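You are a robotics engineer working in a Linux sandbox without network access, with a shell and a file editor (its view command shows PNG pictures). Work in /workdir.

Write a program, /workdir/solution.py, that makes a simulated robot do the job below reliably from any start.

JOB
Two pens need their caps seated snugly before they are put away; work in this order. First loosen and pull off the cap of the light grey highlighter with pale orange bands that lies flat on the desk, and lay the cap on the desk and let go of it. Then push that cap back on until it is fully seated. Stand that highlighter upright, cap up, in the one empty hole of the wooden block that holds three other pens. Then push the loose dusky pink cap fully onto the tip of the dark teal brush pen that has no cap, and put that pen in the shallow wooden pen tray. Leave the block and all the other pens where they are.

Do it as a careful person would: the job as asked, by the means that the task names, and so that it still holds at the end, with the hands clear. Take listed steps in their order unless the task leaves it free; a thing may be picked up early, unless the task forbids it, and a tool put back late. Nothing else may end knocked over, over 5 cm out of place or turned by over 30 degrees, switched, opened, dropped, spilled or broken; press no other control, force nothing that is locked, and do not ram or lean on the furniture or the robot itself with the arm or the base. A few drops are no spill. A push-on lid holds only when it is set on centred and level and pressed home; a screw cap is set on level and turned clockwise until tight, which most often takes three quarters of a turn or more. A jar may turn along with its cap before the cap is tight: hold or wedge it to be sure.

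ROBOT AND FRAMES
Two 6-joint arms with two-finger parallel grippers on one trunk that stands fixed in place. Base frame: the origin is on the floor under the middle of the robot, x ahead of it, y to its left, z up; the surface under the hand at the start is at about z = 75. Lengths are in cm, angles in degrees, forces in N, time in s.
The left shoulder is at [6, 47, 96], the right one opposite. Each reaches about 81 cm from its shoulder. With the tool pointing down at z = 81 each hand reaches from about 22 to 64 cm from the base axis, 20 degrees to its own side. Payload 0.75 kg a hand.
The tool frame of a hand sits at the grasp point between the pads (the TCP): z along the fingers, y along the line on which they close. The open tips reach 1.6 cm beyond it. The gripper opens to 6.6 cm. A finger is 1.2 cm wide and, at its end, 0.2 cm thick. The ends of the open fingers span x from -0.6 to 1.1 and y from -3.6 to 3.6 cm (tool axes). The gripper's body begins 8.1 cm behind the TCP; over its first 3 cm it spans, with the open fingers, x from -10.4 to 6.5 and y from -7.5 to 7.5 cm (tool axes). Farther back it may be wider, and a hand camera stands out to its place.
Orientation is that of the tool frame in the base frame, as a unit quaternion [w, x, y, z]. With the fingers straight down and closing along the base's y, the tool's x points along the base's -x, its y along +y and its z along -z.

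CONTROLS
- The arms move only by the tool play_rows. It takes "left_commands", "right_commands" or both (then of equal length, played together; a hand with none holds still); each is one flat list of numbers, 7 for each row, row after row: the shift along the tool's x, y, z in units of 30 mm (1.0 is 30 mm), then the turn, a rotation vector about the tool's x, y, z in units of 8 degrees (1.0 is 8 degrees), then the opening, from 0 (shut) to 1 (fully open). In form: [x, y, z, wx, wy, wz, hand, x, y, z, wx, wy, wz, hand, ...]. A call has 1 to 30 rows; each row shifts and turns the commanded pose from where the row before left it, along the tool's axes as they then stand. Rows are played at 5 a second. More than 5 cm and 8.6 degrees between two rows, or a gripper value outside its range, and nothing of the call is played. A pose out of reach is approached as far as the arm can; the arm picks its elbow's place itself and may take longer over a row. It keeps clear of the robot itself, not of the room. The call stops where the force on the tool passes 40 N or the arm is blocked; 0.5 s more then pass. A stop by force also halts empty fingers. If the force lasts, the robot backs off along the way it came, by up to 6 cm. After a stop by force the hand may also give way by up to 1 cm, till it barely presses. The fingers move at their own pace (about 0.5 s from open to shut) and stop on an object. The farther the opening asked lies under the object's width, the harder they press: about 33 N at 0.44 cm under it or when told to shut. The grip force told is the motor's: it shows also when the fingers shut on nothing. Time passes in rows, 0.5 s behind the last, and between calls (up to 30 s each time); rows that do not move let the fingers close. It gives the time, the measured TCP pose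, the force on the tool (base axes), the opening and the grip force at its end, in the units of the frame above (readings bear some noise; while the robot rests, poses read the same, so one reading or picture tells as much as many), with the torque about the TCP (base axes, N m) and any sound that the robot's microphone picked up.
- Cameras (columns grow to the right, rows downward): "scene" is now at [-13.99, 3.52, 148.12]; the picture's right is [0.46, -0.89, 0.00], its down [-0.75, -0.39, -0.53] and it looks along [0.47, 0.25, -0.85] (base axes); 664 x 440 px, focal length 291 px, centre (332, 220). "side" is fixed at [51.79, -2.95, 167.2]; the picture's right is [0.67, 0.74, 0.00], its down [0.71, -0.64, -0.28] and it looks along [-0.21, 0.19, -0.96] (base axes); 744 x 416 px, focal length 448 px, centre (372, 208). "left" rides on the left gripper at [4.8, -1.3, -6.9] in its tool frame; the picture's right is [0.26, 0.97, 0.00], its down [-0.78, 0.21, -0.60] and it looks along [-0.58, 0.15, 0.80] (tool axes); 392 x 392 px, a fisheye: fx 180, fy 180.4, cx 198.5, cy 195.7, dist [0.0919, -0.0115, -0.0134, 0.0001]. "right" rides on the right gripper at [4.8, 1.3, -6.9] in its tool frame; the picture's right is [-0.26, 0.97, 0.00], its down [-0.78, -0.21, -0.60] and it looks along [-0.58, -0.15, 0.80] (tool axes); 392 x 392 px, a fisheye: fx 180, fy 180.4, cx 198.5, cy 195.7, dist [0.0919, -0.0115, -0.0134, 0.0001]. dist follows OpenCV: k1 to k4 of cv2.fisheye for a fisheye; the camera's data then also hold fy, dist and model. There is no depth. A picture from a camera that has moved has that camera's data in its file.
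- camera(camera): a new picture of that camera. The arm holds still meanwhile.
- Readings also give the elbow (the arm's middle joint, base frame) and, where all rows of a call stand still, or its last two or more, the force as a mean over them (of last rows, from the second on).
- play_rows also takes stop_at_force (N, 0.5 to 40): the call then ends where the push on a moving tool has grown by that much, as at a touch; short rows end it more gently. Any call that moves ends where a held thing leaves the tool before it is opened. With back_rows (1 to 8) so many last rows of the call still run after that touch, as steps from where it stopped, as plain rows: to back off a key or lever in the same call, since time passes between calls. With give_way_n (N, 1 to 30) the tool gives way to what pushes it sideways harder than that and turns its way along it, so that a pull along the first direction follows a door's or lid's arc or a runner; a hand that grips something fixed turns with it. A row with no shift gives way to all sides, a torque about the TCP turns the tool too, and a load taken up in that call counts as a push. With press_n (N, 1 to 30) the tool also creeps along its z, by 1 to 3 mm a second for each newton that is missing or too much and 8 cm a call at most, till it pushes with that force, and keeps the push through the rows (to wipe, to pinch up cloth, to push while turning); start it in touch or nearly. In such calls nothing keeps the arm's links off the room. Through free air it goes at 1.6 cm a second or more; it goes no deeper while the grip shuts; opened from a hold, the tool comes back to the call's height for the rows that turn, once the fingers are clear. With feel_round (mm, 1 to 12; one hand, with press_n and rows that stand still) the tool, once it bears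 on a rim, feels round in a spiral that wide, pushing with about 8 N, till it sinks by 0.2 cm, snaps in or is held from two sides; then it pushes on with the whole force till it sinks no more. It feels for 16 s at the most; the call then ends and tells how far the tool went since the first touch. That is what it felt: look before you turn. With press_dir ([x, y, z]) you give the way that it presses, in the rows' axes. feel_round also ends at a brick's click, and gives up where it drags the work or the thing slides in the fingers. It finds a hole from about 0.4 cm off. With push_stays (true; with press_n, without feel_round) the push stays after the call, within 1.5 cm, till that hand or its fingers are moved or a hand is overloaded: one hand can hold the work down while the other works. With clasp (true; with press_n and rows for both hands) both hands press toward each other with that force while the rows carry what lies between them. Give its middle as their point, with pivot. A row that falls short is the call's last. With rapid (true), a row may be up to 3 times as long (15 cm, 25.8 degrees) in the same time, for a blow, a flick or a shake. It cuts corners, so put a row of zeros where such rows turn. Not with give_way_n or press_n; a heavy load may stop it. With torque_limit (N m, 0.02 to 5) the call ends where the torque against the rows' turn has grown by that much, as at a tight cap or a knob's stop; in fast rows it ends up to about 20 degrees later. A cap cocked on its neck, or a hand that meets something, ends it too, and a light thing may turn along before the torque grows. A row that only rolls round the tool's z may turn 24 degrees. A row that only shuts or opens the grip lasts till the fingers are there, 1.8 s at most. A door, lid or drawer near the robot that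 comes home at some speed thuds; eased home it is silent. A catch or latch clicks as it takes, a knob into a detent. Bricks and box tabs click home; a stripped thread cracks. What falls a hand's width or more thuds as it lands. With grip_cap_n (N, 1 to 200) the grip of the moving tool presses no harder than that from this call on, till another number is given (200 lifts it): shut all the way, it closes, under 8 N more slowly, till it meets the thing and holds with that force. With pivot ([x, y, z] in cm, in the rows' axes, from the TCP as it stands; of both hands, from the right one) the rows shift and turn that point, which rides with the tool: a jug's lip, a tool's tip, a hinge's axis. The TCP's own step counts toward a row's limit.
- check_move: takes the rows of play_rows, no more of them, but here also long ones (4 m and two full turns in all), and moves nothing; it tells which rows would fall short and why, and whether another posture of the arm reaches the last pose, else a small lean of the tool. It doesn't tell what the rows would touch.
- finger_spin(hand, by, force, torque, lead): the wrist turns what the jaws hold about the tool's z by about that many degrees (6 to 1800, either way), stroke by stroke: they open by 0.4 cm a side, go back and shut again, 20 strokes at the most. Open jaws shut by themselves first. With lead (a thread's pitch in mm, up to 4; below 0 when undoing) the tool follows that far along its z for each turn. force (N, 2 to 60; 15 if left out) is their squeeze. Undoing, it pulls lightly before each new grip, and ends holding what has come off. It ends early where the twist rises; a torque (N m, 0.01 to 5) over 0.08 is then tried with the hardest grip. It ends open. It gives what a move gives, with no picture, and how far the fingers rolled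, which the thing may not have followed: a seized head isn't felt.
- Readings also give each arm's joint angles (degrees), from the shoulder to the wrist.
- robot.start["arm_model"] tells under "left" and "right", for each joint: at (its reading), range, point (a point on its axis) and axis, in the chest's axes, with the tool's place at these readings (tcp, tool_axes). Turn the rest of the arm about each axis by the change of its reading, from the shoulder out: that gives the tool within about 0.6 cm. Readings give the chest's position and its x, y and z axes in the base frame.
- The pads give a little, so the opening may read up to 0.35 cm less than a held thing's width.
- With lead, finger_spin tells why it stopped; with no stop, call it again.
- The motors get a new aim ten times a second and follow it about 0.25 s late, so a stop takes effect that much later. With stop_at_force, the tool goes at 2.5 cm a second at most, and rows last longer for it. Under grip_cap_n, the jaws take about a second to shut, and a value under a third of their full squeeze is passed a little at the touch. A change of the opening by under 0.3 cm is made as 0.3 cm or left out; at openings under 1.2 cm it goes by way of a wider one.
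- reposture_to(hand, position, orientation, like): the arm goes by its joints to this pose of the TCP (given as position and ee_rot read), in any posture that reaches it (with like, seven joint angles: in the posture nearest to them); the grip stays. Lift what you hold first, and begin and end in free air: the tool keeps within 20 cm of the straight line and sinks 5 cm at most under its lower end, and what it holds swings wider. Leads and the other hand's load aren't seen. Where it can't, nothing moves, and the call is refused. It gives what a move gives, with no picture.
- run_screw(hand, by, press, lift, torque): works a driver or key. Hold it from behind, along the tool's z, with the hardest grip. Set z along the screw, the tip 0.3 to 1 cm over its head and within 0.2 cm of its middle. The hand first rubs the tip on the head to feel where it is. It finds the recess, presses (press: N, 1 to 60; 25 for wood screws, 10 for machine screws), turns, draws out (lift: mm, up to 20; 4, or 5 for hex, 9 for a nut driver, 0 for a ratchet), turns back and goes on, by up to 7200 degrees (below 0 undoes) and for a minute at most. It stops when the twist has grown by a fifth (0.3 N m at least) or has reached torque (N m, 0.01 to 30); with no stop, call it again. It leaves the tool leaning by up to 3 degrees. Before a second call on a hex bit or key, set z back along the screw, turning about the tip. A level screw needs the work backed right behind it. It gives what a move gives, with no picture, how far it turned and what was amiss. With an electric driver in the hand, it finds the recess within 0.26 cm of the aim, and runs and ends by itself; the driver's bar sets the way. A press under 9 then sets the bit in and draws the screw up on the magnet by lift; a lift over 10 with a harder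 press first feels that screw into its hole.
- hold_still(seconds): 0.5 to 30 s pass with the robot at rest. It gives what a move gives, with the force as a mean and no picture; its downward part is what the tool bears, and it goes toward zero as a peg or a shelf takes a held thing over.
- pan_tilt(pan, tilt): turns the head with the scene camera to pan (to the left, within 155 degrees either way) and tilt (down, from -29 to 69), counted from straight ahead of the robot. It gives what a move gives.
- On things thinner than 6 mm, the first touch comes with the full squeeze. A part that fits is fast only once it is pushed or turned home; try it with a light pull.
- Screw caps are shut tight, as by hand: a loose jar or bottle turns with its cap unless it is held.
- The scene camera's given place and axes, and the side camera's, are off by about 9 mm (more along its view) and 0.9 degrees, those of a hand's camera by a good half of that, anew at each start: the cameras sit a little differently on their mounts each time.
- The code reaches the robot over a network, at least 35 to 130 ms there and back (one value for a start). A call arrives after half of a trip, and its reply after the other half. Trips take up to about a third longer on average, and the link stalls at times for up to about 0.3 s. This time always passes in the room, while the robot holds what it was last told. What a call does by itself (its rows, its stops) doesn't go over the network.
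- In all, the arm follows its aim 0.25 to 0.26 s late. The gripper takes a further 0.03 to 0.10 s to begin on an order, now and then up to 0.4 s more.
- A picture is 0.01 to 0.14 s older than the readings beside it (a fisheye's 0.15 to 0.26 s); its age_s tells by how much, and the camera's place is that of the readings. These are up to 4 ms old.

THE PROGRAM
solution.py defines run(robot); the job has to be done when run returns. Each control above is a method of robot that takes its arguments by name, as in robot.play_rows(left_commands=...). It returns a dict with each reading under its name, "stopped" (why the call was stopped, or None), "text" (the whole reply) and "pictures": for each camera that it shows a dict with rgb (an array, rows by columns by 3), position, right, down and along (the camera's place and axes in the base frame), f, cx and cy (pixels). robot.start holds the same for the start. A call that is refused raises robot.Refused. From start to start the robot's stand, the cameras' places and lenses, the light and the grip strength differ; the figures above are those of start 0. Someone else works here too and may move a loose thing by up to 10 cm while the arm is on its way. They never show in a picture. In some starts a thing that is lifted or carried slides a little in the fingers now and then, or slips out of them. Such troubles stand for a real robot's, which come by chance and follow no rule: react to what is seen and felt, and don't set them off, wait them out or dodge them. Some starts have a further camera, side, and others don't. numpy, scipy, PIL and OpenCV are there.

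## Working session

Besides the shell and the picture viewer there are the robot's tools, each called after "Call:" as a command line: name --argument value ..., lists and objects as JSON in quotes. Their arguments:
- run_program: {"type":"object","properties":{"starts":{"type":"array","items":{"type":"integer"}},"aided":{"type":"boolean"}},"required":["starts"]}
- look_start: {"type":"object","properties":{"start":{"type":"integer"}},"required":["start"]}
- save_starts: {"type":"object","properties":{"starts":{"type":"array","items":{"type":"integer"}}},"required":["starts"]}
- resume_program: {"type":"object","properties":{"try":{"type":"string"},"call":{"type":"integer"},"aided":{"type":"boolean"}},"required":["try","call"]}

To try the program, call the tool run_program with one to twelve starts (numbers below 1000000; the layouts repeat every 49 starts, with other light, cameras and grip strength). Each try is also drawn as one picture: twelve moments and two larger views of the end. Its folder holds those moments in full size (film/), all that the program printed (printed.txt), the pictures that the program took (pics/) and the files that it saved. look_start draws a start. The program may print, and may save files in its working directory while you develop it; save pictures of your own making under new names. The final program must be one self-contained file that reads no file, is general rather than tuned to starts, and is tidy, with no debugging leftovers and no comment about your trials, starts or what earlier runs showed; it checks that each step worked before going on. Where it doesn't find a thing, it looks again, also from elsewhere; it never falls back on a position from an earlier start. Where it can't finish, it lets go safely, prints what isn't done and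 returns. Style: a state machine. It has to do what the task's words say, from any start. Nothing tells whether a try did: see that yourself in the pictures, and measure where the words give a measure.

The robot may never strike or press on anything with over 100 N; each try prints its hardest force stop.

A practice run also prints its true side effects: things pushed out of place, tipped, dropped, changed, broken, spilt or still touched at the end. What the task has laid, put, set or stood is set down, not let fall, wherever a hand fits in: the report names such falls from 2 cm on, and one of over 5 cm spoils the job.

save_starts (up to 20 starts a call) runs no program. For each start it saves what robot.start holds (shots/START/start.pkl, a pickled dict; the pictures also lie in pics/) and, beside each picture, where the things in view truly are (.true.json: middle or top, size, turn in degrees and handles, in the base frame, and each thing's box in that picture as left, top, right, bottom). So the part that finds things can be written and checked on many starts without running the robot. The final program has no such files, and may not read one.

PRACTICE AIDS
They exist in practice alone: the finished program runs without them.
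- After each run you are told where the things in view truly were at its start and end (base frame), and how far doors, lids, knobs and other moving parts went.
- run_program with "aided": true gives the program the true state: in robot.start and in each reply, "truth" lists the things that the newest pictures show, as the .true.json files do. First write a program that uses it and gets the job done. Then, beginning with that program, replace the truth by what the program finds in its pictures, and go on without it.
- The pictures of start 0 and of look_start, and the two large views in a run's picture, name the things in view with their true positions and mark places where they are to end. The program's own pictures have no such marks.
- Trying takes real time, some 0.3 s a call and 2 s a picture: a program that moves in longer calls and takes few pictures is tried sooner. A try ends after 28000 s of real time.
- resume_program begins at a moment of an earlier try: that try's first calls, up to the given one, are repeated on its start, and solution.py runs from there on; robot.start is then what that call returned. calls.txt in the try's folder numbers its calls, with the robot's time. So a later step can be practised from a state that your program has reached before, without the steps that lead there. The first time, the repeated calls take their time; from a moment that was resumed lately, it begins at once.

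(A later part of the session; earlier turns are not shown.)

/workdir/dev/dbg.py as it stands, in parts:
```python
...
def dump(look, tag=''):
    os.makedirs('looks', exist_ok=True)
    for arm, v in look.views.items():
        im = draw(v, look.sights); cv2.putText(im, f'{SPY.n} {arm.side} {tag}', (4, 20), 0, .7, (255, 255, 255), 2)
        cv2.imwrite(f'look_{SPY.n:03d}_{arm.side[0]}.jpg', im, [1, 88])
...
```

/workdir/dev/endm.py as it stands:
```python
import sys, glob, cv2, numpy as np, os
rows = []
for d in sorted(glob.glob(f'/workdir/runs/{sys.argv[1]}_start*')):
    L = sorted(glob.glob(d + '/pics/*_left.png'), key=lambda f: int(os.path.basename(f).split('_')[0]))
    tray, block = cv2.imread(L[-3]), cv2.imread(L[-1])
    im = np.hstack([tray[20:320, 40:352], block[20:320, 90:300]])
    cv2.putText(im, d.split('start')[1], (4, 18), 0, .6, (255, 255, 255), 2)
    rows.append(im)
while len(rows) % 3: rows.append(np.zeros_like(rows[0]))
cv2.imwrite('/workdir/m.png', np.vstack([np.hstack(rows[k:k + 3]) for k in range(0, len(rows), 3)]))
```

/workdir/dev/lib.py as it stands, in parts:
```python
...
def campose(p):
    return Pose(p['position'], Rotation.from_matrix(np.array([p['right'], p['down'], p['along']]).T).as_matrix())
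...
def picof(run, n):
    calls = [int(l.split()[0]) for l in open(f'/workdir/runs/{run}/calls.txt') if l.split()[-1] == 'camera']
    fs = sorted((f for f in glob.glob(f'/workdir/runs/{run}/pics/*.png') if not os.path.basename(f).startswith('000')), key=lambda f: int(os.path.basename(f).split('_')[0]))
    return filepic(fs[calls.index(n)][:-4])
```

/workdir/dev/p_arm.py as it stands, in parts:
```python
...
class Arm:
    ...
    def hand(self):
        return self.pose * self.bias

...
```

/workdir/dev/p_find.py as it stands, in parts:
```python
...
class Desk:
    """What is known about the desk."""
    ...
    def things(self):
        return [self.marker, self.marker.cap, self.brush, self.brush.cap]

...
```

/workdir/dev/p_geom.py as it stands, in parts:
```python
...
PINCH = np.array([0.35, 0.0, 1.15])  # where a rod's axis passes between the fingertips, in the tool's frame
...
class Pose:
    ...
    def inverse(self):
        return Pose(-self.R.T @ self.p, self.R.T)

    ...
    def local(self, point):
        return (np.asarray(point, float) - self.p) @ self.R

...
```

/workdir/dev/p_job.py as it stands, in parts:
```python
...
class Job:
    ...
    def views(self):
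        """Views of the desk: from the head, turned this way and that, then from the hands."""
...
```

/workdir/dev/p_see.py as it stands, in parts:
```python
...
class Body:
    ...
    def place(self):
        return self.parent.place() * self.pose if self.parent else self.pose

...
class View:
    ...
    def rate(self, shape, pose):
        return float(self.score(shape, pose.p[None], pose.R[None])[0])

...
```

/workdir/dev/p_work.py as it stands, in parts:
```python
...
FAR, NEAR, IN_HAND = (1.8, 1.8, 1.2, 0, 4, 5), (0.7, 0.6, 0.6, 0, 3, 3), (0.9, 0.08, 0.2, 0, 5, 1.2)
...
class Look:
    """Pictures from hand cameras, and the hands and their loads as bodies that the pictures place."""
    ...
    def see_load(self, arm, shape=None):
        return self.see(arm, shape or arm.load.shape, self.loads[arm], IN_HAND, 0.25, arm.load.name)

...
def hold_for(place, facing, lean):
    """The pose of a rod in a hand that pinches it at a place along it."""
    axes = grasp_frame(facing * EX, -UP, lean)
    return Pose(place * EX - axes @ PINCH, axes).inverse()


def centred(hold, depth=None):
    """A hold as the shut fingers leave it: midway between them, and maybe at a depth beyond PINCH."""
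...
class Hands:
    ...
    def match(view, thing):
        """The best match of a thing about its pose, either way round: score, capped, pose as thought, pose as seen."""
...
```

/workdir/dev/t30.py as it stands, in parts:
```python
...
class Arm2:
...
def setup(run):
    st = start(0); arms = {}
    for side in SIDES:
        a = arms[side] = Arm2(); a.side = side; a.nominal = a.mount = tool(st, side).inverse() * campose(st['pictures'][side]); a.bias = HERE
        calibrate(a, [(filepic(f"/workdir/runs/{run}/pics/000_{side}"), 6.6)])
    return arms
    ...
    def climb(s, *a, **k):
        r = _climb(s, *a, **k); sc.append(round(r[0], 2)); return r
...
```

View /workdir/m.png

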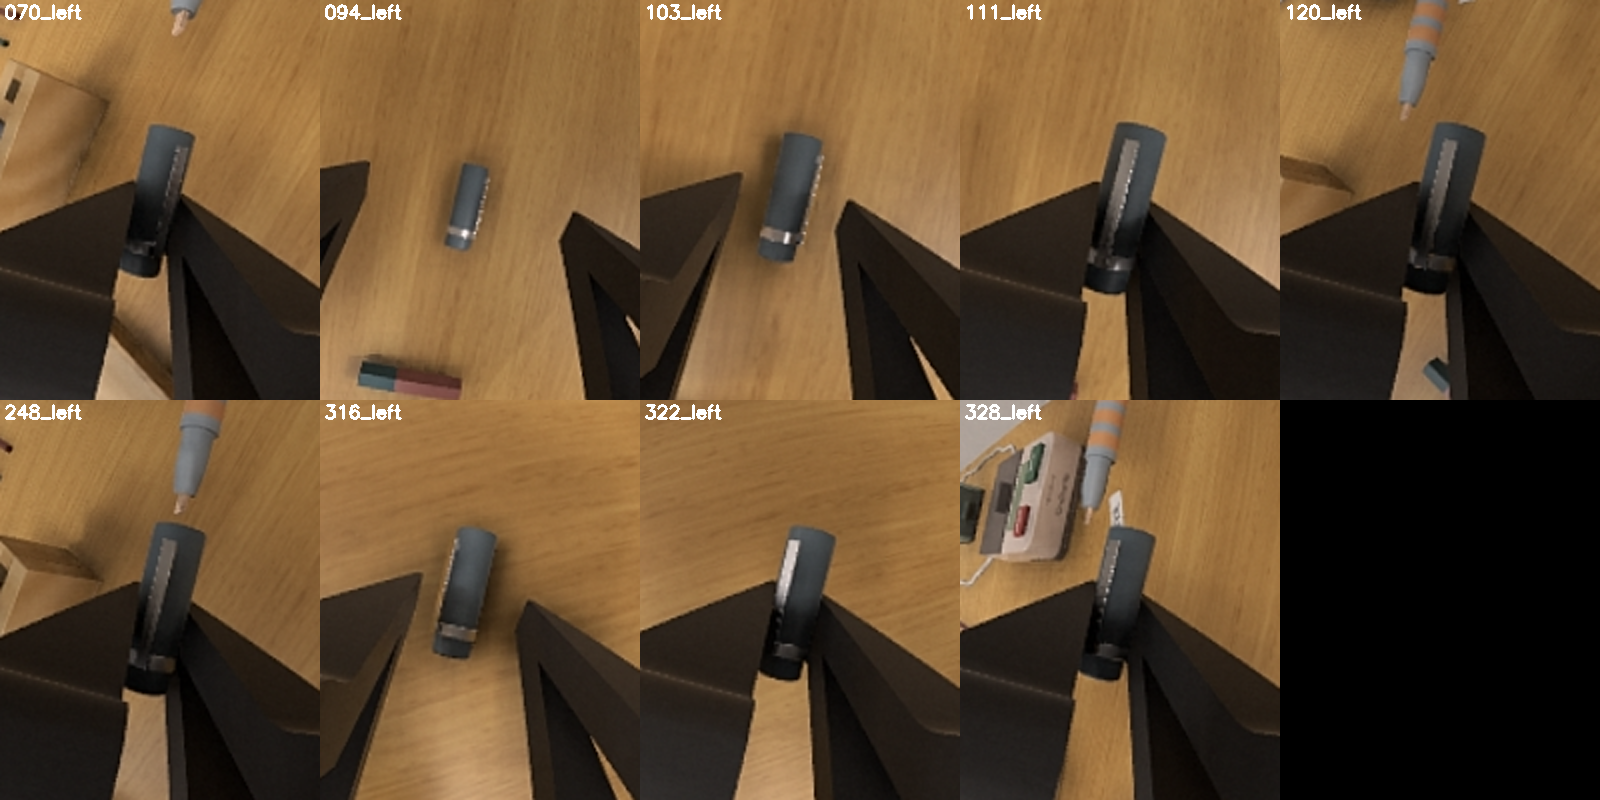

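```bash
cd /workdir/dev; export OMP_NUM_THREADS=1; cat > t31.py <<'E'
from t30 import *
import re
from multiprocessing import Pool
def cases():
    for d in sorted(glob.glob('/workdir/runs/03[0-9]*') + glob.glob('/workdir/runs/02[67]*')):
        if not os.path.exists(d + '/log.txt'): continue
        pin = None; out = []
        for l in open(d + '/log.txt'):
            m = re.match(r"  pinch (.*) (left|right) [-\d.]+ hold at ([-\d.]+) y .* lean ([-\d.]+)", l)
            if m: pin = (m[1], m[2], float(m[3]), float(m[4]))
            m = re.match(r"   look (\d+)", l)
            if m: n = int(m[1])
            m = re.match(r"      [lr] w ([\d.]+) bias .* hold at", l)
            if m and pin and l[6] == pin[1][0]: out.append((*pin, n, float(m[1]))); pin = None
        yield os.path.basename(d), out
    yield '036_start2003', [("highlighter's cap", 'left', 2.1, 28, 89, 1.0), ("highlighter's cap", 'left', 2.1, 28, 284, 1.0)]
def one(a):
    run, cs = a; arms = setup(run); res = []
    for name, side, at, lean, n, w in cs:
        desk = Desk(); t = [t for t in desk.things() if t.name == name][0]
        if name == 'highlighter': t.capped = True
        facing = t.grasp.facing if at != -2.0 or name != 'highlighter' else -1
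        if at not in t.grasp.places + (-2.0,): continue
        arm = arms[side]; arm.load = t; arm.width = w; t.hold = t.first_hold = centred(hold_for(at, facing, lean), 0.1)
        p = picof(run, n); arm.pose = campose(p) * arm.nominal.inverse()
        look = Look(NS(robot=NS(camera=lambda camera: {'pictures': {side: p}})), arm); v = look.views[arm]; pose = look.loads[arm].place()
        s0, p0 = v.climb(t.shape, pose, IN_HAND)
        s1, p1 = v.climb(t.shape, pose, (0.9, 0.08, 0.7, 0, 5, 1.2))
        dep = lambda q: -(arm.hand.inverse() * q).local(PINCH)[2]
        look.see_load(arm); sf = v.rate(t.shape, look.loads[arm].place())
        res.append((name, run, n, s0, dep(p0), s1, dep(p1), sf, dep(look.loads[arm].place())))
    return res
if __name__ == '__main__':
    R = sum(Pool(4).map(one, list(cases()), 1), []); pickle.dump(R, open('/tmp/t31.pkl', 'wb'))
    for name in sorted({r[0] for r in R}):
        A = [r for r in R if r[0] == name]; D = np.array([r[3:] for r in A])
        print(name, len(A), 'mean', D.mean(0), 'sd', D.std(0))
        for r in sorted(A, key=lambda r: -abs(r[6] - np.median(D[:, 3])))[:6]: print('   ', r[1], r[2], np.array(r[3:]))
E
time python t31.py
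```

```text
brush pen 54 mean [ 0.71 -0.11  0.71 -0.28  0.66 -0.12] sd [0.13 0.12 0.13 0.24 0.13 0.06]
    030_start35 226 [ 0.57  0.02  0.59 -0.93  0.51 -0.08]
    033_start44 406 [ 0.53  0.11  0.54  0.28  0.51 -0.09]
    034_start255 220 [ 0.64 -0.3   0.66 -0.77  0.6  -0.19]
    033_start44 325 [ 0.52  0.13  0.52  0.23  0.5  -0.1 ]
    027_start27 233 [ 0.6  -0.41  0.61 -0.66  0.56 -0.15]
    033_start1480 226 [ 0.75 -0.12  0.77 -0.62  0.72 -0.25]
highlighter 92 mean [ 0.81 -0.12  0.81 -0.17  0.78 -0.19] sd [0.06 0.07 0.05 0.19 0.06 0.1 ]
    033_start255 163 [ 0.75 -0.4   0.83 -1.01  0.76 -0.49]
    034_start255 165 [ 0.77 -0.37  0.85 -0.89  0.78 -0.41]
    032_start255 168 [ 0.78 -0.32  0.85 -0.74  0.79 -0.44]
    034_start255 24 [ 0.68 -0.21  0.7  -0.62  0.67 -0.2 ]
    032_start255 25 [ 0.69 -0.2   0.72 -0.59  0.68 -0.22]
    033_start255 24 [ 0.7  -0.16  0.68 -0.44  0.69 -0.2 ]
highlighter's cap 48 mean [ 0.7  -0.09  0.72 -0.08  0.6  -0.08] sd [0.06 0.12 0.05 0.51 0.06 0.08]
    030_start33 86 [ 0.72 -0.2   0.82 -1.33  0.62 -0.2 ]
    033_start39 91 [ 0.63 -0.    0.7   0.83  0.54 -0.06]
    033_start47 89 [0.74 0.01 0.69 0.82 0.57 0.15]
    033_start43 94 [ 0.45  0.04  0.67  0.8   0.44 -0.02]
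    030_start36 93 [ 0.72 -0.04  0.73 -0.92  0.66 -0.15]
    033_start53 92 [ 0.73 -0.02  0.74  0.68  0.7  -0.04]
pink cap 45 mean [ 0.7  -0.1   0.74 -0.5   0.66 -0.06] sd [0.04 0.09 0.06 0.57 0.05 0.03]
    035_start58 246 [ 0.69 -0.08  0.71  0.53  0.64 -0.03]
    027_start27 250 [ 0.65 -0.12  0.68  0.46  0.62 -0.08]
    030_start37 228 [ 0.61 -0.07  0.63  0.42  0.58 -0.05]
    030_start38 237 [ 0.74 -0.09  0.76  0.4   0.71 -0.05]
    032_start1480 227 [ 0.71  0.13  0.73  0.38  0.67 -0.05]
    034_start1480 309 [ 0.7   0.11  0.72  0.33  0.67 -0.13]
real	1m1.995s
user	1m59.683s
sys	0m1.271s
```

Call:
run_program --starts '[3107,4242,5550,7919,10007,31337,65537,161803,299792,577215,693147,918273]'

```text
start 3107: the program ran to its end; ended at 712 s after 328 calls; force stops 0; side effects: none; picture: runs/037_start3107/film.png
truly, at the start (base frame, cm): apricot highlighter middle [54.2, -8.0, 75.6], turned -90.0 degrees; marker stand's hole top [52.0, -0.9, 75.4], turned -90.0 degrees; rose brush pen middle [54.1, 18.0, 75.5], turned -90.0 degrees; pen tray top [33.0, 21.0, 75.5], turned -90.0 degrees; black fineliner cap middle [51.9, 6.9, 87.2], turned 0.0 degrees; sky pen cap middle [40.0, 25.4, 76.1], turned -90.0 degrees; cocoa pen cap middle [40.1, 23.4, 76.1], turned -90.0 degrees; plum pen cap middle [40.2, 27.5, 76.1], turned -90.0 degrees; mist pen cap middle [40.2, 21.3, 76.1], turned -90.0 degrees; coral pen cap middle [40.1, 29.5, 76.1], turned -90.0 degrees; brick pen cap middle [40.0, 19.3, 76.1], turned -90.0 degrees; moss pen cap middle [40.0, 31.6, 76.1], turned -90.0 degrees; sky brush pen middle [32.5, 25.4, 76.0], turned -90.0 degrees; cocoa brush pen middle [32.6, 23.4, 76.0], turned -90.0 degrees; plum brush pen middle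 [32.7, 27.5, 76.0], turned -90.0 degrees; mist brush pen middle [32.7, 21.3, 76.0], turned -90.0 degrees
truly, at the end (base frame, cm): apricot highlighter middle [51.9, -0.9, 81.6], turned -11.0 degrees; marker stand's hole top [52.0, -0.9, 75.4], turned -90.0 degrees; rose brush pen middle [33.8, 13.7, 76.1], turned -110.0 degrees; pen tray top [33.0, 21.0, 75.5], turned -90.0 degrees; moss brush pen middle [32.5, 31.6, 76.0], turned -90.0 degrees; coral brush pen middle [32.6, 29.5, 76.0], turned -90.0 degrees; moss pen cap middle [40.0, 31.6, 76.1], turned -90.0 degrees; plum brush pen middle [32.7, 27.5, 76.0], turned -90.0 degrees; coral pen cap middle [40.1, 29.5, 76.1], turned -90.0 degrees; sky brush pen middle [32.5, 25.4, 76.0], turned -90.0 degrees; plum pen cap middle [40.2, 27.5, 76.1], turned -90.0 degrees; cocoa brush pen middle [32.6, 23.4, 76.0], turned -90.0 degrees; sky pen cap middle [40.0, 25.4, 76.1], turned -90.0 degrees; eraser middle [25.0, -23.0, 75.6], turned -90.0 degrees; mist brush pen middle [32.7, 21.3, 76.0], turned -90.0 degrees; cocoa pen cap middle [40.1, 23.4, 76.1], turned -90.0 degrees
truly, parts that move: print key slides from 0 (shut) to 2 (open) mm: -0 at the start, -0 to -0 on the way, -0 at the end; label printer's power key slides from 0 (shut) to 2 (open) mm: -0 at the start, -0 to -0 on the way, -0 at the end; cassette flap turns from 0 (shut) to 110 (open) degrees: -0 at the start, -0 to -0 on the way, -0 at the end

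start 4242: the program ran to its end; ended at 977 s after 463 calls; force stops 0; side effects: none; picture: runs/037_start4242/film.png
truly, at the start (base frame, cm): apricot highlighter middle [54.2, -8.0, 75.6], turned -90.0 degrees; marker stand's hole top [52.0, -0.9, 75.4], turned -90.0 degrees; rose brush pen middle [54.1, 18.0, 75.5], turned -90.0 degrees; pen tray top [33.0, 21.0, 75.5], turned -90.0 degrees; blush highlighter cap middle [51.9, 1.7, 87.2], turned 0.0 degrees; eraser middle [25.0, -23.0, 75.6], turned -90.0 degrees; rose pen cap middle [35.6, 2.0, 75.6], turned -90.0 degrees; sepia fineliner cap middle [51.9, 4.3, 87.2], turned 0.0 degrees; black fineliner cap middle [51.9, 6.9, 87.2], turned 0.0 degrees; blush highlighter middle [52.0, 1.7, 81.6], turned 0.0 degrees; misspelt label middle [49.5, -19.0, 75.0], turned -66.0 degrees; sepia fineliner middle [52.0, 4.3, 81.6], turned 0.0 degrees; label printer's power key middle [56.6, -18.4, 78.8], slid to -0.0 (shut 0.0, open 0.2); cocoa brush pen middle [32.6, 23.4, 76.0], turned -90.0 degrees; mist brush pen middle [32.7, 21.3, 76.0], turned -90.0 degrees; cocoa pen cap middle [40.1, 23.4, 76.1], turned -90.0 degrees
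truly, at the end (base frame, cm): apricot highlighter middle [52.4, -0.8, 81.6], turned -16.0 degrees; marker stand's hole top [52.5, -0.8, 75.4], turned -87.0 degrees; rose brush pen middle [33.6, 13.6, 76.1], turned -70.0 degrees; pen tray top [33.0, 21.0, 75.5], turned -90.0 degrees; moss brush pen middle [32.5, 31.6, 76.0], turned -90.0 degrees; coral brush pen middle [32.6, 29.5, 76.0], turned -90.0 degrees; moss pen cap middle [40.0, 31.6, 76.1], turned -90.0 degrees; plum brush pen middle [32.7, 27.5, 76.0], turned -90.0 degrees; coral pen cap middle [40.1, 29.5, 76.1], turned -90.0 degrees; sky brush pen middle [32.5, 25.4, 76.0], turned -90.0 degrees; plum pen cap middle [40.2, 27.5, 76.1], turned -90.0 degrees; cocoa brush pen middle [32.6, 23.4, 76.0], turned -90.0 degrees; sky pen cap middle [40.0, 25.4, 76.1], turned -90.0 degrees; eraser middle [25.0, -23.0, 75.6], turned -90.0 degrees; mist brush pen middle [32.7, 21.3, 76.0], turned -90.0 degrees; cocoa pen cap middle [40.1, 23.4, 76.1], turned -90.0 degrees
truly, parts that move: label printer's power key slides from 0 (shut) to 2 (open) mm: -0 at the start, -0 to -0 on the way, -0 at the end; print key slides from 0 (shut) to 2 (open) mm: -0 at the start, -0 to -0 on the way, -0 at the end; cassette flap turns from 0 (shut) to 110 (open) degrees: -0 at the start, -0 to -0 on the way, -0 at the end
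recap: the highlighter's cap has gone past the tip

start 5550: the program ran to its end; ended at 697 s after 327 calls; force stops 0; side effects: none; picture: runs/037_start5550/film.png
truly, at the start (base frame, cm): apricot highlighter middle [54.2, -13.0, 75.6], turned -90.0 degrees; marker stand's hole top [52.0, -5.9, 75.4], turned -90.0 degrees; rose brush pen middle [54.0, 13.0, 75.5], turned -90.0 degrees; pen tray top [33.0, 16.0, 75.5], turned -90.0 degrees; brick brush pen middle [32.5, 14.3, 76.0], turned -90.0 degrees; mist brush pen middle [32.7, 16.3, 76.0], turned -90.0 degrees; cocoa brush pen middle [32.6, 18.4, 76.0], turned -90.0 degrees; pen tray middle [33.0, 16.0, 75.8], turned -90.0 degrees; sky brush pen middle [32.5, 20.4, 76.0], turned -90.0 degrees; brick pen cap middle [40.0, 14.3, 76.1], turned -90.0 degrees; black fineliner cap middle [51.9, 1.9, 87.2], turned 0.0 degrees; mist pen cap middle [40.2, 16.3, 76.1], turned -90.0 degrees; plum brush pen middle [32.7, 22.5, 76.0], turned -90.0 degrees; cocoa pen cap middle [40.1, 18.4, 76.1], turned -90.0 degrees; sky pen cap middle [40.0, 20.4, 76.1], turned -90.0 degrees; coral brush pen middle [32.6, 24.5, 76.0], turned -90.0 degrees
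truly, at the end (base frame, cm): apricot highlighter middle [52.2, -6.0, 81.6], turned -26.0 degrees; marker stand's hole top [52.1, -6.0, 75.4], turned -89.0 degrees; rose brush pen middle [33.5, 8.6, 76.1], turned -72.0 degrees; pen tray top [33.0, 16.0, 75.5], turned -90.0 degrees; moss brush pen middle [32.5, 26.6, 76.0], turned -90.0 degrees; eraser middle [25.0, -28.0, 75.6], turned -90.0 degrees; coral brush pen middle [32.6, 24.5, 76.0], turned -90.0 degrees; moss pen cap middle [40.0, 26.6, 76.1], turned -90.0 degrees; plum brush pen middle [32.7, 22.5, 76.0], turned -90.0 degrees; coral pen cap middle [40.1, 24.5, 76.1], turned -90.0 degrees; sky brush pen middle [32.5, 20.4, 76.0], turned -90.0 degrees; plum pen cap middle [40.2, 22.5, 76.1], turned -90.0 degrees; cocoa brush pen middle [32.6, 18.4, 76.0], turned -90.0 degrees; sky pen cap middle [40.0, 20.4, 76.1], turned -90.0 degrees; bookmark ribbon middle [51.9, 36.1, 75.1], its own corners [[55.2, 36.6, 75.6], [55.0, 37.4, 75.6], [48.6, 35.6, 75.0], [48.9, 34.8, 75.0]], 100% lying open; mist brush pen middle [32.7, 16.3, 76.0], turned -90.0 degrees
truly, parts that move: print key slides from 0 (shut) to 2 (open) mm: -0 at the start, -0 to -0 on the way, -0 at the end; label printer's power key slides from 0 (shut) to 2 (open) mm: -0 at the start, -0 to -0 on the way, -0 at the end; cassette flap turns from 0 (shut) to 110 (open) degrees: -0 at the start, -0 to -0 on the way, -0 at the end

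start 7919: the program ran to its end; ended at 692 s after 304 calls; force stops 0; side effects: none; picture: runs/037_start7919/film.png
truly, at the start (base frame, cm): apricot highlighter middle [54.2, -8.0, 75.6], turned -90.0 degrees; marker stand's hole top [52.0, -0.9, 75.4], turned -90.0 degrees; rose brush pen middle [54.1, 18.0, 75.5], turned -90.0 degrees; pen tray top [33.0, 21.0, 75.5], turned -90.0 degrees; plum pen cap middle [40.2, 27.5, 76.1], turned -90.0 degrees; coral pen cap middle [40.1, 29.5, 76.1], turned -90.0 degrees; sky pen cap middle [40.0, 25.4, 76.1], turned -90.0 degrees; moss pen cap middle [40.0, 31.6, 76.1], turned -90.0 degrees; cocoa pen cap middle [40.1, 23.4, 76.1], turned -90.0 degrees; mist pen cap middle [40.2, 21.3, 76.1], turned -90.0 degrees; brick pen cap middle [40.0, 19.3, 76.1], turned -90.0 degrees; plum brush pen middle [32.7, 27.5, 76.0], turned -90.0 degrees; coral brush pen middle [32.6, 29.5, 76.0], turned -90.0 degrees; sky brush pen middle [32.5, 25.4, 76.0], turned -90.0 degrees; moss brush pen middle [32.5, 31.6, 76.0], turned -90.0 degrees; cocoa brush pen middle [32.6, 23.4, 76.0], turned -90.0 degrees
truly, at the end (base frame, cm): apricot highlighter middle [52.1, -0.9, 81.6], turned 1.0 degrees; marker stand's hole top [52.0, -0.9, 75.4], turned -90.0 degrees; rose brush pen middle [33.4, 14.0, 76.1], turned -70.0 degrees; pen tray top [33.0, 21.0, 75.5], turned -90.0 degrees; moss brush pen middle [32.5, 31.6, 76.0], turned -90.0 degrees; coral brush pen middle [32.6, 29.5, 76.0], turned -90.0 degrees; moss pen cap middle [40.0, 31.6, 76.1], turned -90.0 degrees; plum brush pen middle [32.7, 27.5, 76.0], turned -90.0 degrees; coral pen cap middle [40.1, 29.5, 76.1], turned -90.0 degrees; sky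 brush pen middle [32.5, 25.4, 76.0], turned -90.0 degrees; plum pen cap middle [40.2, 27.5, 76.1], turned -90.0 degrees; cocoa brush pen middle [32.6, 23.4, 76.0], turned -90.0 degrees; sky pen cap middle [40.0, 25.4, 76.1], turned -90.0 degrees; eraser middle [25.0, -23.0, 75.6], turned -90.0 degrees; mist brush pen middle [32.7, 21.3, 76.0], turned -90.0 degrees; cocoa pen cap middle [40.1, 23.4, 76.1], turned -90.0 degrees
truly, parts that move: print key slides from 0 (shut) to 2 (open) mm: -0 at the start, -0 to -0 on the way, -0 at the end; label printer's power key slides from 0 (shut) to 2 (open) mm: -0 at the start, -0 to -0 on the way, -0 at the end; cassette flap turns from 0 (shut) to 110 (open) degrees: -0 at the start, -0 to -0 on the way, -0 at the end

start 10007: the program ran to its end; ended at 711 s after 317 calls; force stops 0; side effects: none; picture: runs/037_start10007/film.png
truly, at the start (base frame, cm): apricot highlighter middle [54.2, -8.0, 75.6], turned -90.0 degrees; marker stand's hole top [52.0, -0.9, 75.4], turned -90.0 degrees; rose brush pen middle [54.0, 18.0, 75.5], turned -90.0 degrees; pen tray top [33.0, 21.0, 75.5], turned -90.0 degrees; black fineliner cap middle [51.9, 6.9, 87.2], turned 0.0 degrees; cocoa pen cap middle [40.1, 23.4, 76.1], turned -90.0 degrees; mist pen cap middle [40.2, 21.3, 76.1], turned -90.0 degrees; sky pen cap middle [40.0, 25.4, 76.1], turned -90.0 degrees; brick pen cap middle [40.0, 19.3, 76.1], turned -90.0 degrees; plum pen cap middle [40.2, 27.5, 76.1], turned -90.0 degrees; coral pen cap middle [40.1, 29.5, 76.1], turned -90.0 degrees; cocoa brush pen middle [32.6, 23.4, 76.0], turned -90.0 degrees; mist brush pen middle [32.7, 21.3, 76.0], turned -90.0 degrees; sky brush pen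 middle [32.5, 25.4, 76.0], turned -90.0 degrees; sepia fineliner cap middle [51.9, 4.3, 87.2], turned 0.0 degrees; brick brush pen middle [32.5, 19.3, 76.0], turned -90.0 degrees
truly, at the end (base frame, cm): apricot highlighter middle [51.9, -0.9, 81.6], turned -9.0 degrees; marker stand's hole top [51.8, -0.9, 75.4], turned -91.0 degrees; rose brush pen middle [33.6, 13.2, 76.1], turned -72.0 degrees; pen tray top [33.0, 21.0, 75.5], turned -90.0 degrees; moss brush pen middle [32.5, 31.6, 76.0], turned -90.0 degrees; coral brush pen middle [32.6, 29.5, 76.0], turned -90.0 degrees; plum brush pen middle [32.7, 27.5, 76.0], turned -90.0 degrees; moss pen cap middle [40.0, 31.6, 76.1], turned -90.0 degrees; coral pen cap middle [40.1, 29.5, 76.1], turned -90.0 degrees; sky brush pen middle [32.5, 25.4, 76.0], turned -90.0 degrees; plum pen cap middle [40.2, 27.5, 76.1], turned -90.0 degrees; cocoa brush pen middle [32.6, 23.4, 76.0], turned -90.0 degrees; sky pen cap middle [40.0, 25.4, 76.1], turned -90.0 degrees; eraser middle [25.0, -23.0, 75.6], turned -90.0 degrees; mist brush pen middle [32.7, 21.3, 76.0], turned -90.0 degrees; cocoa pen cap middle [40.1, 23.4, 76.1], turned -90.0 degrees
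truly, parts that move: print key slides from 0 (shut) to 2 (open) mm: -0 at the start, -0 to -0 on the way, -0 at the end; label printer's power key slides from 0 (shut) to 2 (open) mm: -0 at the start, -0 to -0 on the way, -0 at the end; cassette flap turns from 0 (shut) to 110 (open) degrees: -0 at the start, -0 to -0 on the way, -0 at the end

start 31337: the program ran to its end; ended at 683 s after 316 calls; force stops 0; side effects: none; picture: runs/037_start31337/film.png
truly, at the start (base frame, cm): apricot highlighter middle [54.2, -8.0, 75.6], turned -90.0 degrees; marker stand's hole top [52.0, -0.9, 75.4], turned -90.0 degrees; rose brush pen middle [54.0, 18.0, 75.5], turned -90.0 degrees; pen tray top [33.0, 21.0, 75.5], turned -90.0 degrees; plum pen cap middle [40.2, 27.5, 76.1], turned -90.0 degrees; coral pen cap middle [40.1, 29.5, 76.1], turned -90.0 degrees; sky pen cap middle [40.0, 25.4, 76.1], turned -90.0 degrees; moss pen cap middle [40.0, 31.6, 76.1], turned -90.0 degrees; cocoa pen cap middle [40.1, 23.4, 76.1], turned -90.0 degrees; mist pen cap middle [40.2, 21.3, 76.1], turned -90.0 degrees; black fineliner cap middle [51.9, 6.9, 87.2], turned 0.0 degrees; brick pen cap middle [40.0, 19.3, 76.1], turned -90.0 degrees; plum brush pen middle [32.7, 27.5, 76.0], turned -90.0 degrees; coral brush pen middle [32.6, 29.5, 76.0], turned -90.0 degrees; sky brush pen middle [32.5, 25.4, 76.0], turned -90.0 degrees; moss brush pen middle [32.5, 31.6, 76.0], turned -90.0 degrees
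truly, at the end (base frame, cm): apricot highlighter middle [51.9, -0.7, 81.6], turned -9.0 degrees; marker stand's hole top [52.0, -0.7, 75.4], turned -90.0 degrees; rose brush pen middle [33.7, 13.5, 76.1], turned -110.0 degrees; pen tray top [33.0, 21.0, 75.5], turned -90.0 degrees; moss brush pen middle [32.5, 31.6, 76.0], turned -90.0 degrees; coral brush pen middle [32.6, 29.5, 76.0], turned -90.0 degrees; plum brush pen middle [32.7, 27.5, 76.0], turned -90.0 degrees; moss pen cap middle [40.0, 31.6, 76.1], turned -90.0 degrees; coral pen cap middle [40.1, 29.5, 76.1], turned -90.0 degrees; sky brush pen middle [32.5, 25.4, 76.0], turned -90.0 degrees; plum pen cap middle [40.2, 27.5, 76.1], turned -90.0 degrees; cocoa brush pen middle [32.6, 23.4, 76.0], turned -90.0 degrees; sky pen cap middle [40.0, 25.4, 76.1], turned -90.0 degrees; eraser middle [25.0, -23.0, 75.6], turned -90.0 degrees; mist brush pen middle [32.7, 21.3, 76.0], turned -90.0 degrees; cocoa pen cap middle [40.1, 23.4, 76.1], turned -90.0 degrees
truly, parts that move: print key slides from 0 (shut) to 2 (open) mm: -0 at the start, -0 to -0 on the way, -0 at the end; label printer's power key slides from 0 (shut) to 2 (open) mm: -0 at the start, -0 to -0 on the way, -0 at the end; cassette flap turns from 0 (shut) to 110 (open) degrees: -0 at the start, -0 to -0 on the way, -0 at the end

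start 65537: the program ran to its end; ended at 720 s after 327 calls; force stops 0; side effects: none; picture: runs/037_start65537/film.png
truly, at the start (base frame, cm): apricot highlighter middle [54.2, -3.0, 75.6], turned -90.0 degrees; marker stand's hole top [52.0, 4.1, 75.4], turned -90.0 degrees; rose brush pen middle [54.0, 23.0, 75.5], turned -90.0 degrees; pen tray top [33.0, 26.0, 75.5], turned -90.0 degrees; coral pen cap middle [40.1, 34.5, 76.1], turned -90.0 degrees; plum pen cap middle [40.2, 32.5, 76.1], turned -90.0 degrees; moss pen cap middle [40.0, 36.6, 76.1], turned -90.0 degrees; sky pen cap middle [40.0, 30.4, 76.1], turned -90.0 degrees; cocoa pen cap middle [40.1, 28.4, 76.1], turned -90.0 degrees; black fineliner cap middle [51.9, 11.9, 87.2], turned 0.0 degrees; mist pen cap middle [40.2, 26.3, 76.1], turned -90.0 degrees; brick pen cap middle [40.0, 24.3, 76.1], turned -90.0 degrees; plum brush pen middle [32.7, 32.5, 76.0], turned -90.0 degrees; coral brush pen middle [32.6, 34.5, 76.0], turned -90.0 degrees; moss brush pen middle [32.5, 36.6, 76.0], turned -90.0 degrees; sky brush pen middle [32.5, 30.4, 76.0], turned -90.0 degrees
truly, at the end (base frame, cm): apricot highlighter middle [51.9, 4.0, 81.6], turned -7.0 degrees; marker stand's hole top [51.8, 4.0, 75.4], turned -91.0 degrees; rose brush pen middle [33.8, 18.3, 76.1], turned -72.0 degrees; pen tray top [33.0, 26.0, 75.5], turned -90.0 degrees; moss brush pen middle [32.5, 36.6, 76.0], turned -90.0 degrees; coral brush pen middle [32.6, 34.5, 76.0], turned -90.0 degrees; plum brush pen middle [32.7, 32.5, 76.0], turned -90.0 degrees; sky brush pen middle [32.5, 30.4, 76.0], turned -90.0 degrees; moss pen cap middle [40.0, 36.6, 76.1], turned -90.0 degrees; coral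 pen cap middle [40.1, 34.5, 76.1], turned -90.0 degrees; cocoa brush pen middle [32.6, 28.4, 76.0], turned -90.0 degrees; plum pen cap middle [40.2, 32.5, 76.1], turned -90.0 degrees; sky pen cap middle [40.0, 30.4, 76.1], turned -90.0 degrees; mist brush pen middle [32.7, 26.3, 76.0], turned -90.0 degrees; cocoa pen cap middle [40.1, 28.4, 76.1], turned -90.0 degrees; pen tray middle [33.0, 26.0, 75.8], turned -90.0 degrees
truly, parts that move: print key slides from 0 (shut) to 2 (open) mm: -0 at the start, -0 to -0 on the way, -0 at the end; label printer's power key slides from 0 (shut) to 2 (open) mm: -0 at the start, -0 to -0 on the way, -0 at the end; cassette flap turns from 0 (shut) to 110 (open) degrees: -0 at the start, -0 to -0 on the way, -0 at the end

start 161803: the program ran to its end; ended at 693 s after 324 calls; force stops 0; side effects: none; picture: runs/037_start161803/film.png
truly, at the start (base frame, cm): apricot highlighter middle [54.2, -8.0, 75.6], turned -90.0 degrees; marker stand's hole top [52.0, -0.9, 75.4], turned -90.0 degrees; rose brush pen middle [54.0, 18.0, 75.5], turned -90.0 degrees; pen tray top [33.0, 21.0, 75.5], turned -90.0 degrees; blush highlighter cap middle [51.9, 1.7, 87.2], turned 0.0 degrees; black fineliner cap middle [51.9, 6.9, 87.2], turned 0.0 degrees; rose pen cap middle [35.6, 2.0, 75.6], turned -90.0 degrees; sepia fineliner cap middle [51.9, 4.3, 87.2], turned 0.0 degrees; brick brush pen middle [32.5, 19.3, 76.0], turned -90.0 degrees; mist brush pen middle [32.7, 21.3, 76.0], turned -90.0 degrees; cocoa brush pen middle [32.6, 23.4, 76.0], turned -90.0 degrees; pen tray middle [33.0, 21.0, 75.8], turned -90.0 degrees; sky brush pen middle [32.5, 25.4, 76.0], turned -90.0 degrees; brick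 pen cap middle [40.0, 19.3, 76.1], turned -90.0 degrees; plum brush pen middle [32.7, 27.5, 76.0], turned -90.0 degrees; mist pen cap middle [40.2, 21.3, 76.1], turned -90.0 degrees
truly, at the end (base frame, cm): apricot highlighter middle [52.0, -0.9, 81.6], turned -15.0 degrees; marker stand's hole top [52.1, -0.9, 75.4], turned -90.0 degrees; rose brush pen middle [33.7, 13.2, 76.1], turned -110.0 degrees; pen tray top [33.0, 21.0, 75.5], turned -90.0 degrees; moss brush pen middle [32.5, 31.6, 76.0], turned -90.0 degrees; coral brush pen middle [32.6, 29.5, 76.0], turned -90.0 degrees; moss pen cap middle [40.0, 31.6, 76.1], turned -90.0 degrees; plum brush pen middle [32.7, 27.5, 76.0], turned -90.0 degrees; coral pen cap middle [40.1, 29.5, 76.1], turned -90.0 degrees; sky brush pen middle [32.5, 25.4, 76.0], turned -90.0 degrees; plum pen cap middle [40.2, 27.5, 76.1], turned -90.0 degrees; cocoa brush pen middle [32.6, 23.4, 76.0], turned -90.0 degrees; sky pen cap middle [40.0, 25.4, 76.1], turned -90.0 degrees; mist brush pen middle [32.7, 21.3, 76.0], turned -90.0 degrees; eraser middle [25.0, -23.0, 75.6], turned -90.0 degrees; cocoa pen cap middle [40.1, 23.4, 76.1], turned -90.0 degrees
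truly, parts that move: print key slides from 0 (shut) to 2 (open) mm: -0 at the start, -0 to -0 on the way, -0 at the end; label printer's power key slides from 0 (shut) to 2 (open) mm: -0 at the start, -0 to -0 on the way, -0 at the end; cassette flap turns from 0 (shut) to 110 (open) degrees: -0 at the start, -0 to -0 on the way, -0 at the end

start 299792: the program ran to its end; ended at 748 s after 331 calls; force stops 0; side effects: none; picture: runs/037_start299792/film.png
truly, at the start (base frame, cm): apricot highlighter middle [54.2, -13.0, 75.6], turned -90.0 degrees; marker stand's hole top [52.0, -5.9, 75.4], turned -90.0 degrees; rose brush pen middle [54.0, 13.0, 75.5], turned -90.0 degrees; pen tray top [33.0, 16.0, 75.5], turned -90.0 degrees; blush highlighter cap middle [51.9, -3.3, 87.2], turned 0.0 degrees; sepia fineliner cap middle [51.9, -0.7, 87.2], turned 0.0 degrees; misspelt label middle [49.5, -24.0, 75.0], turned -66.0 degrees; label printer's power key middle [56.6, -23.4, 78.8], slid to -0.0 (shut 0.0, open 0.2); black fineliner cap middle [51.9, 1.9, 87.2], turned 0.0 degrees; blush highlighter middle [52.0, -3.3, 81.6], turned 0.0 degrees; print key middle [56.6, -28.2, 78.8], slid to -0.0 (shut 0.0, open 0.2); brick brush pen middle [32.5, 14.3, 76.0], turned -90.0 degrees; mist brush pen middle [32.7, 16.3, 76.0], turned -90.0 degrees; sepia fineliner middle [52.0, -0.7, 81.6], turned 0.0 degrees; cocoa brush pen middle [32.6, 18.4, 76.0], turned -90.0 degrees; rose pen cap middle [35.6, -3.0, 75.6], turned -90.0 degrees
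truly, at the end (base frame, cm): apricot highlighter middle [52.1, -5.8, 81.6], turned 14.0 degrees; marker stand's hole top [52.0, -5.9, 75.4], turned -90.0 degrees; rose brush pen middle [33.6, 8.5, 76.1], turned -110.0 degrees; pen tray top [33.0, 16.0, 75.5], turned -90.0 degrees; moss brush pen middle [32.5, 26.6, 76.0], turned -90.0 degrees; eraser middle [25.0, -28.0, 75.6], turned -90.0 degrees; coral brush pen middle [32.6, 24.5, 76.0], turned -90.0 degrees; moss pen cap middle [40.0, 26.6, 76.1], turned -90.0 degrees; plum brush pen middle [32.7, 22.5, 76.0], turned -90.0 degrees; coral pen cap middle [40.1, 24.5, 76.1], turned -90.0 degrees; sky brush pen middle [32.5, 20.4, 76.0], turned -90.0 degrees; plum pen cap middle [40.2, 22.5, 76.1], turned -90.0 degrees; cocoa brush pen middle [32.6, 18.4, 76.0], turned -90.0 degrees; sky pen cap middle [40.0, 20.4, 76.1], turned -90.0 degrees; bookmark ribbon middle [51.9, 36.1, 75.1], its own corners [[55.2, 36.6, 75.6], [55.0, 37.5, 75.6], [48.6, 35.6, 75.0], [48.9, 34.8, 75.0]], 100% lying open; mist brush pen middle [32.7, 16.3, 76.0], turned -90.0 degrees
truly, parts that move: label printer's power key slides from 0 (shut) to 2 (open) mm: -0 at the start, -0 to -0 on the way, -0 at the end; print key slides from 0 (shut) to 2 (open) mm: -0 at the start, -0 to -0 on the way, -0 at the end; cassette flap turns from 0 (shut) to 110 (open) degrees: -0 at the start, -0 to -0 on the way, -0 at the end

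start 577215: the program ran to its end; ended at 787 s after 389 calls; force stops 0; side effects: none; picture: runs/037_start577215/film.png
truly, at the start (base frame, cm): apricot highlighter middle [54.2, -8.0, 75.6], turned -90.0 degrees; marker stand's hole top [52.0, -0.9, 75.4], turned -90.0 degrees; rose brush pen middle [54.1, 18.0, 75.5], turned -90.0 degrees; pen tray top [33.0, 21.0, 75.5], turned -90.0 degrees; blush highlighter cap middle [51.9, 1.7, 87.2], turned 0.0 degrees; sepia fineliner cap middle [51.9, 4.3, 87.2], turned 0.0 degrees; rose pen cap middle [35.6, 2.0, 75.6], turned -90.0 degrees; black fineliner cap middle [51.9, 6.9, 87.2], turned 0.0 degrees; eraser middle [25.0, -23.0, 75.6], turned -90.0 degrees; blush highlighter middle [52.0, 1.7, 81.6], turned 0.0 degrees; sepia fineliner middle [52.0, 4.3, 81.6], turned 0.0 degrees; misspelt label middle [49.5, -19.0, 75.0], turned -66.0 degrees; black fineliner middle [52.0, 6.9, 81.6], turned 0.0 degrees; marker stand middle [52.0, 3.0, 77.9], turned -90.0 degrees; brick brush pen middle [32.5, 19.3, 76.0], turned -90.0 degrees; label printer's power key middle [56.6, -18.4, 78.8], slid to -0.0 (shut 0.0, open 0.2)
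truly, at the end (base frame, cm): apricot highlighter middle [52.0, -0.8, 81.6], turned -11.0 degrees; marker stand's hole top [52.1, -0.8, 75.4], turned -90.0 degrees; rose brush pen middle [33.9, 13.6, 76.1], turned -110.0 degrees; pen tray top [33.0, 21.0, 75.5], turned -90.0 degrees; moss brush pen middle [32.5, 31.6, 76.0], turned -90.0 degrees; coral brush pen middle [32.6, 29.5, 76.0], turned -90.0 degrees; plum brush pen middle [32.7, 27.5, 76.0], turned -90.0 degrees; moss pen cap middle [40.0, 31.6, 76.1], turned -90.0 degrees; coral pen cap middle [40.1, 29.5, 76.1], turned -90.0 degrees; sky brush pen middle [32.5, 25.4, 76.0], turned -90.0 degrees; plum pen cap middle [40.2, 27.5, 76.1], turned -90.0 degrees; cocoa brush pen middle [32.6, 23.4, 76.0], turned -90.0 degrees; sky pen cap middle [40.0, 25.4, 76.1], turned -90.0 degrees; eraser middle [25.0, -23.0, 75.6], turned -90.0 degrees; mist brush pen middle [32.7, 21.3, 76.0], turned -90.0 degrees; cocoa pen cap middle [40.1, 23.4, 76.1], turned -90.0 degrees
truly, parts that move: label printer's power key slides from 0 (shut) to 2 (open) mm: -0 at the start, -0 to -0 on the way, -0 at the end; print key slides from 0 (shut) to 2 (open) mm: -0 at the start, -0 to -0 on the way, -0 at the end; cassette flap turns from 0 (shut) to 110 (open) degrees: -0 at the start, -0 to -0 on the way, -0 at the end

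start 693147: the program ran to its end; ended at 709 s after 328 calls; force stops 0; side effects: none; picture: runs/037_start693147/film.png
truly, at the start (base frame, cm): apricot highlighter middle [54.2, -8.0, 75.6], turned -90.0 degrees; marker stand's hole top [52.0, -0.9, 75.4], turned -90.0 degrees; rose brush pen middle [54.1, 18.0, 75.5], turned -90.0 degrees; pen tray top [33.0, 21.0, 75.5], turned -90.0 degrees; black fineliner cap middle [51.9, 6.9, 87.2], turned 0.0 degrees; mist pen cap middle [40.2, 21.3, 76.1], turned -90.0 degrees; brick pen cap middle [40.0, 19.3, 76.1], turned -90.0 degrees; cocoa pen cap middle [40.1, 23.4, 76.1], turned -90.0 degrees; mist brush pen middle [32.7, 21.3, 76.0], turned -90.0 degrees; cocoa brush pen middle [32.6, 23.4, 76.0], turned -90.0 degrees; brick brush pen middle [32.5, 19.3, 76.0], turned -90.0 degrees; sky pen cap middle [40.0, 25.4, 76.1], turned -90.0 degrees; sky brush pen middle [32.5, 25.4, 76.0], turned -90.0 degrees; pen tray middle [33.0, 21.0, 75.8], turned -90.0 degrees; plum pen cap middle [40.2, 27.5, 76.1], turned -90.0 degrees; sepia fineliner cap middle [51.9, 4.3, 87.2], turned 0.0 degrees
truly, at the end (base frame, cm): apricot highlighter middle [52.4, -1.2, 81.6], turned -74.0 degrees; marker stand's hole top [52.3, -1.1, 75.4], turned -89.0 degrees; rose brush pen middle [33.7, 13.4, 76.1], turned -109.0 degrees; pen tray top [33.0, 21.0, 75.5], turned -90.0 degrees; moss brush pen middle [32.5, 31.6, 76.0], turned -90.0 degrees; coral brush pen middle [32.6, 29.5, 76.0], turned -90.0 degrees; moss pen cap middle [40.0, 31.6, 76.1], turned -90.0 degrees; plum brush pen middle [32.7, 27.5, 76.0], turned -90.0 degrees; coral pen cap middle [40.1, 29.5, 76.1], turned -90.0 degrees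; sky brush pen middle [32.5, 25.4, 76.0], turned -90.0 degrees; plum pen cap middle [40.2, 27.5, 76.1], turned -90.0 degrees; cocoa brush pen middle [32.6, 23.4, 76.0], turned -90.0 degrees; sky pen cap middle [40.0, 25.4, 76.1], turned -90.0 degrees; eraser middle [25.0, -23.0, 75.6], turned -90.0 degrees; mist brush pen middle [32.7, 21.3, 76.0], turned -90.0 degrees; cocoa pen cap middle [40.1, 23.4, 76.1], turned -90.0 degrees
truly, parts that move: print key slides from 0 (shut) to 2 (open) mm: -0 at the start, -0 to -0 on the way, -0 at the end; label printer's power key slides from 0 (shut) to 2 (open) mm: -0 at the start, -0 to -0 on the way, -0 at the end; cassette flap turns from 0 (shut) to 110 (open) degrees: -0 at the start, -0 to -0 on the way, -0 at the end

start 918273: the program ran to its end; ended at 1101 s after 571 calls; force stops 0; side effects: none; picture: runs/037_start918273/film.png
truly, at the start (base frame, cm): apricot highlighter middle [54.2, -13.0, 75.6], turned -90.0 degrees; marker stand's hole top [52.0, -5.9, 75.4], turned -90.0 degrees; rose brush pen middle [54.0, 13.0, 75.5], turned -90.0 degrees; pen tray top [33.0, 16.0, 75.5], turned -90.0 degrees; cocoa pen cap middle [40.1, 18.4, 76.1], turned -90.0 degrees; mist pen cap middle [40.2, 16.3, 76.1], turned -90.0 degrees; sky pen cap middle [40.0, 20.4, 76.1], turned -90.0 degrees; brick pen cap middle [40.0, 14.3, 76.1], turned -90.0 degrees; plum pen cap middle [40.2, 22.5, 76.1], turned -90.0 degrees; cocoa brush pen middle [32.6, 18.4, 76.0], turned -90.0 degrees; mist brush pen middle [32.7, 16.3, 76.0], turned -90.0 degrees; sky brush pen middle [32.5, 20.4, 76.0], turned -90.0 degrees; brick brush pen middle [32.5, 14.3, 76.0], turned -90.0 degrees; plum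 brush pen middle [32.7, 22.5, 76.0], turned -90.0 degrees; coral pen cap middle [40.1, 24.5, 76.1], turned -90.0 degrees; pen tray middle [33.0, 16.0, 75.8], turned -90.0 degrees
truly, at the end (base frame, cm): apricot highlighter middle [51.9, -6.0, 81.6], turned -46.0 degrees; marker stand's hole top [51.8, -6.0, 75.4], turned -91.0 degrees; rose brush pen middle [33.5, 8.9, 76.1], turned -70.0 degrees; pen tray top [33.0, 16.0, 75.5], turned -90.0 degrees; moss brush pen middle [32.5, 26.6, 76.0], turned -90.0 degrees; eraser middle [25.0, -28.0, 75.6], turned -90.0 degrees; coral brush pen middle [32.6, 24.5, 76.0], turned -90.0 degrees; moss pen cap middle [40.0, 26.6, 76.1], turned -90.0 degrees; plum brush pen middle [32.7, 22.5, 76.0], turned -90.0 degrees; coral pen cap middle [40.1, 24.5, 76.1], turned -90.0 degrees; sky brush pen middle [32.5, 20.4, 76.0], turned -90.0 degrees; plum pen cap middle [40.2, 22.5, 76.1], turned -90.0 degrees; cocoa brush pen middle [32.6, 18.4, 76.0], turned -90.0 degrees; bookmark ribbon middle [51.9, 36.1, 75.1], its own corners [[55.2, 36.6, 75.6], [55.0, 37.5, 75.6], [48.6, 35.6, 75.0], [48.9, 34.8, 75.0]], 100% lying open; sky pen cap middle [40.0, 20.4, 76.1], turned -90.0 degrees; cocoa pen cap middle [40.1, 18.4, 76.1], turned -90.0 degrees
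truly, parts that move: print key slides from 0 (shut) to 2 (open) mm: -0 at the start, -0 to -0 on the way, -0 at the end; label printer's power key slides from 0 (shut) to 2 (open) mm: -0 at the start, -0 to -0 on the way, -0 at the end; cassette flap turns from 0 (shut) to 110 (open) degrees: -0 at the start, -0 to -0 on the way, -0 at the end
cap_brush: the brush pen slipped out of the fingers
```

```bash
python /workdir/dev/endm.py 037
```

```text
(no output)
```

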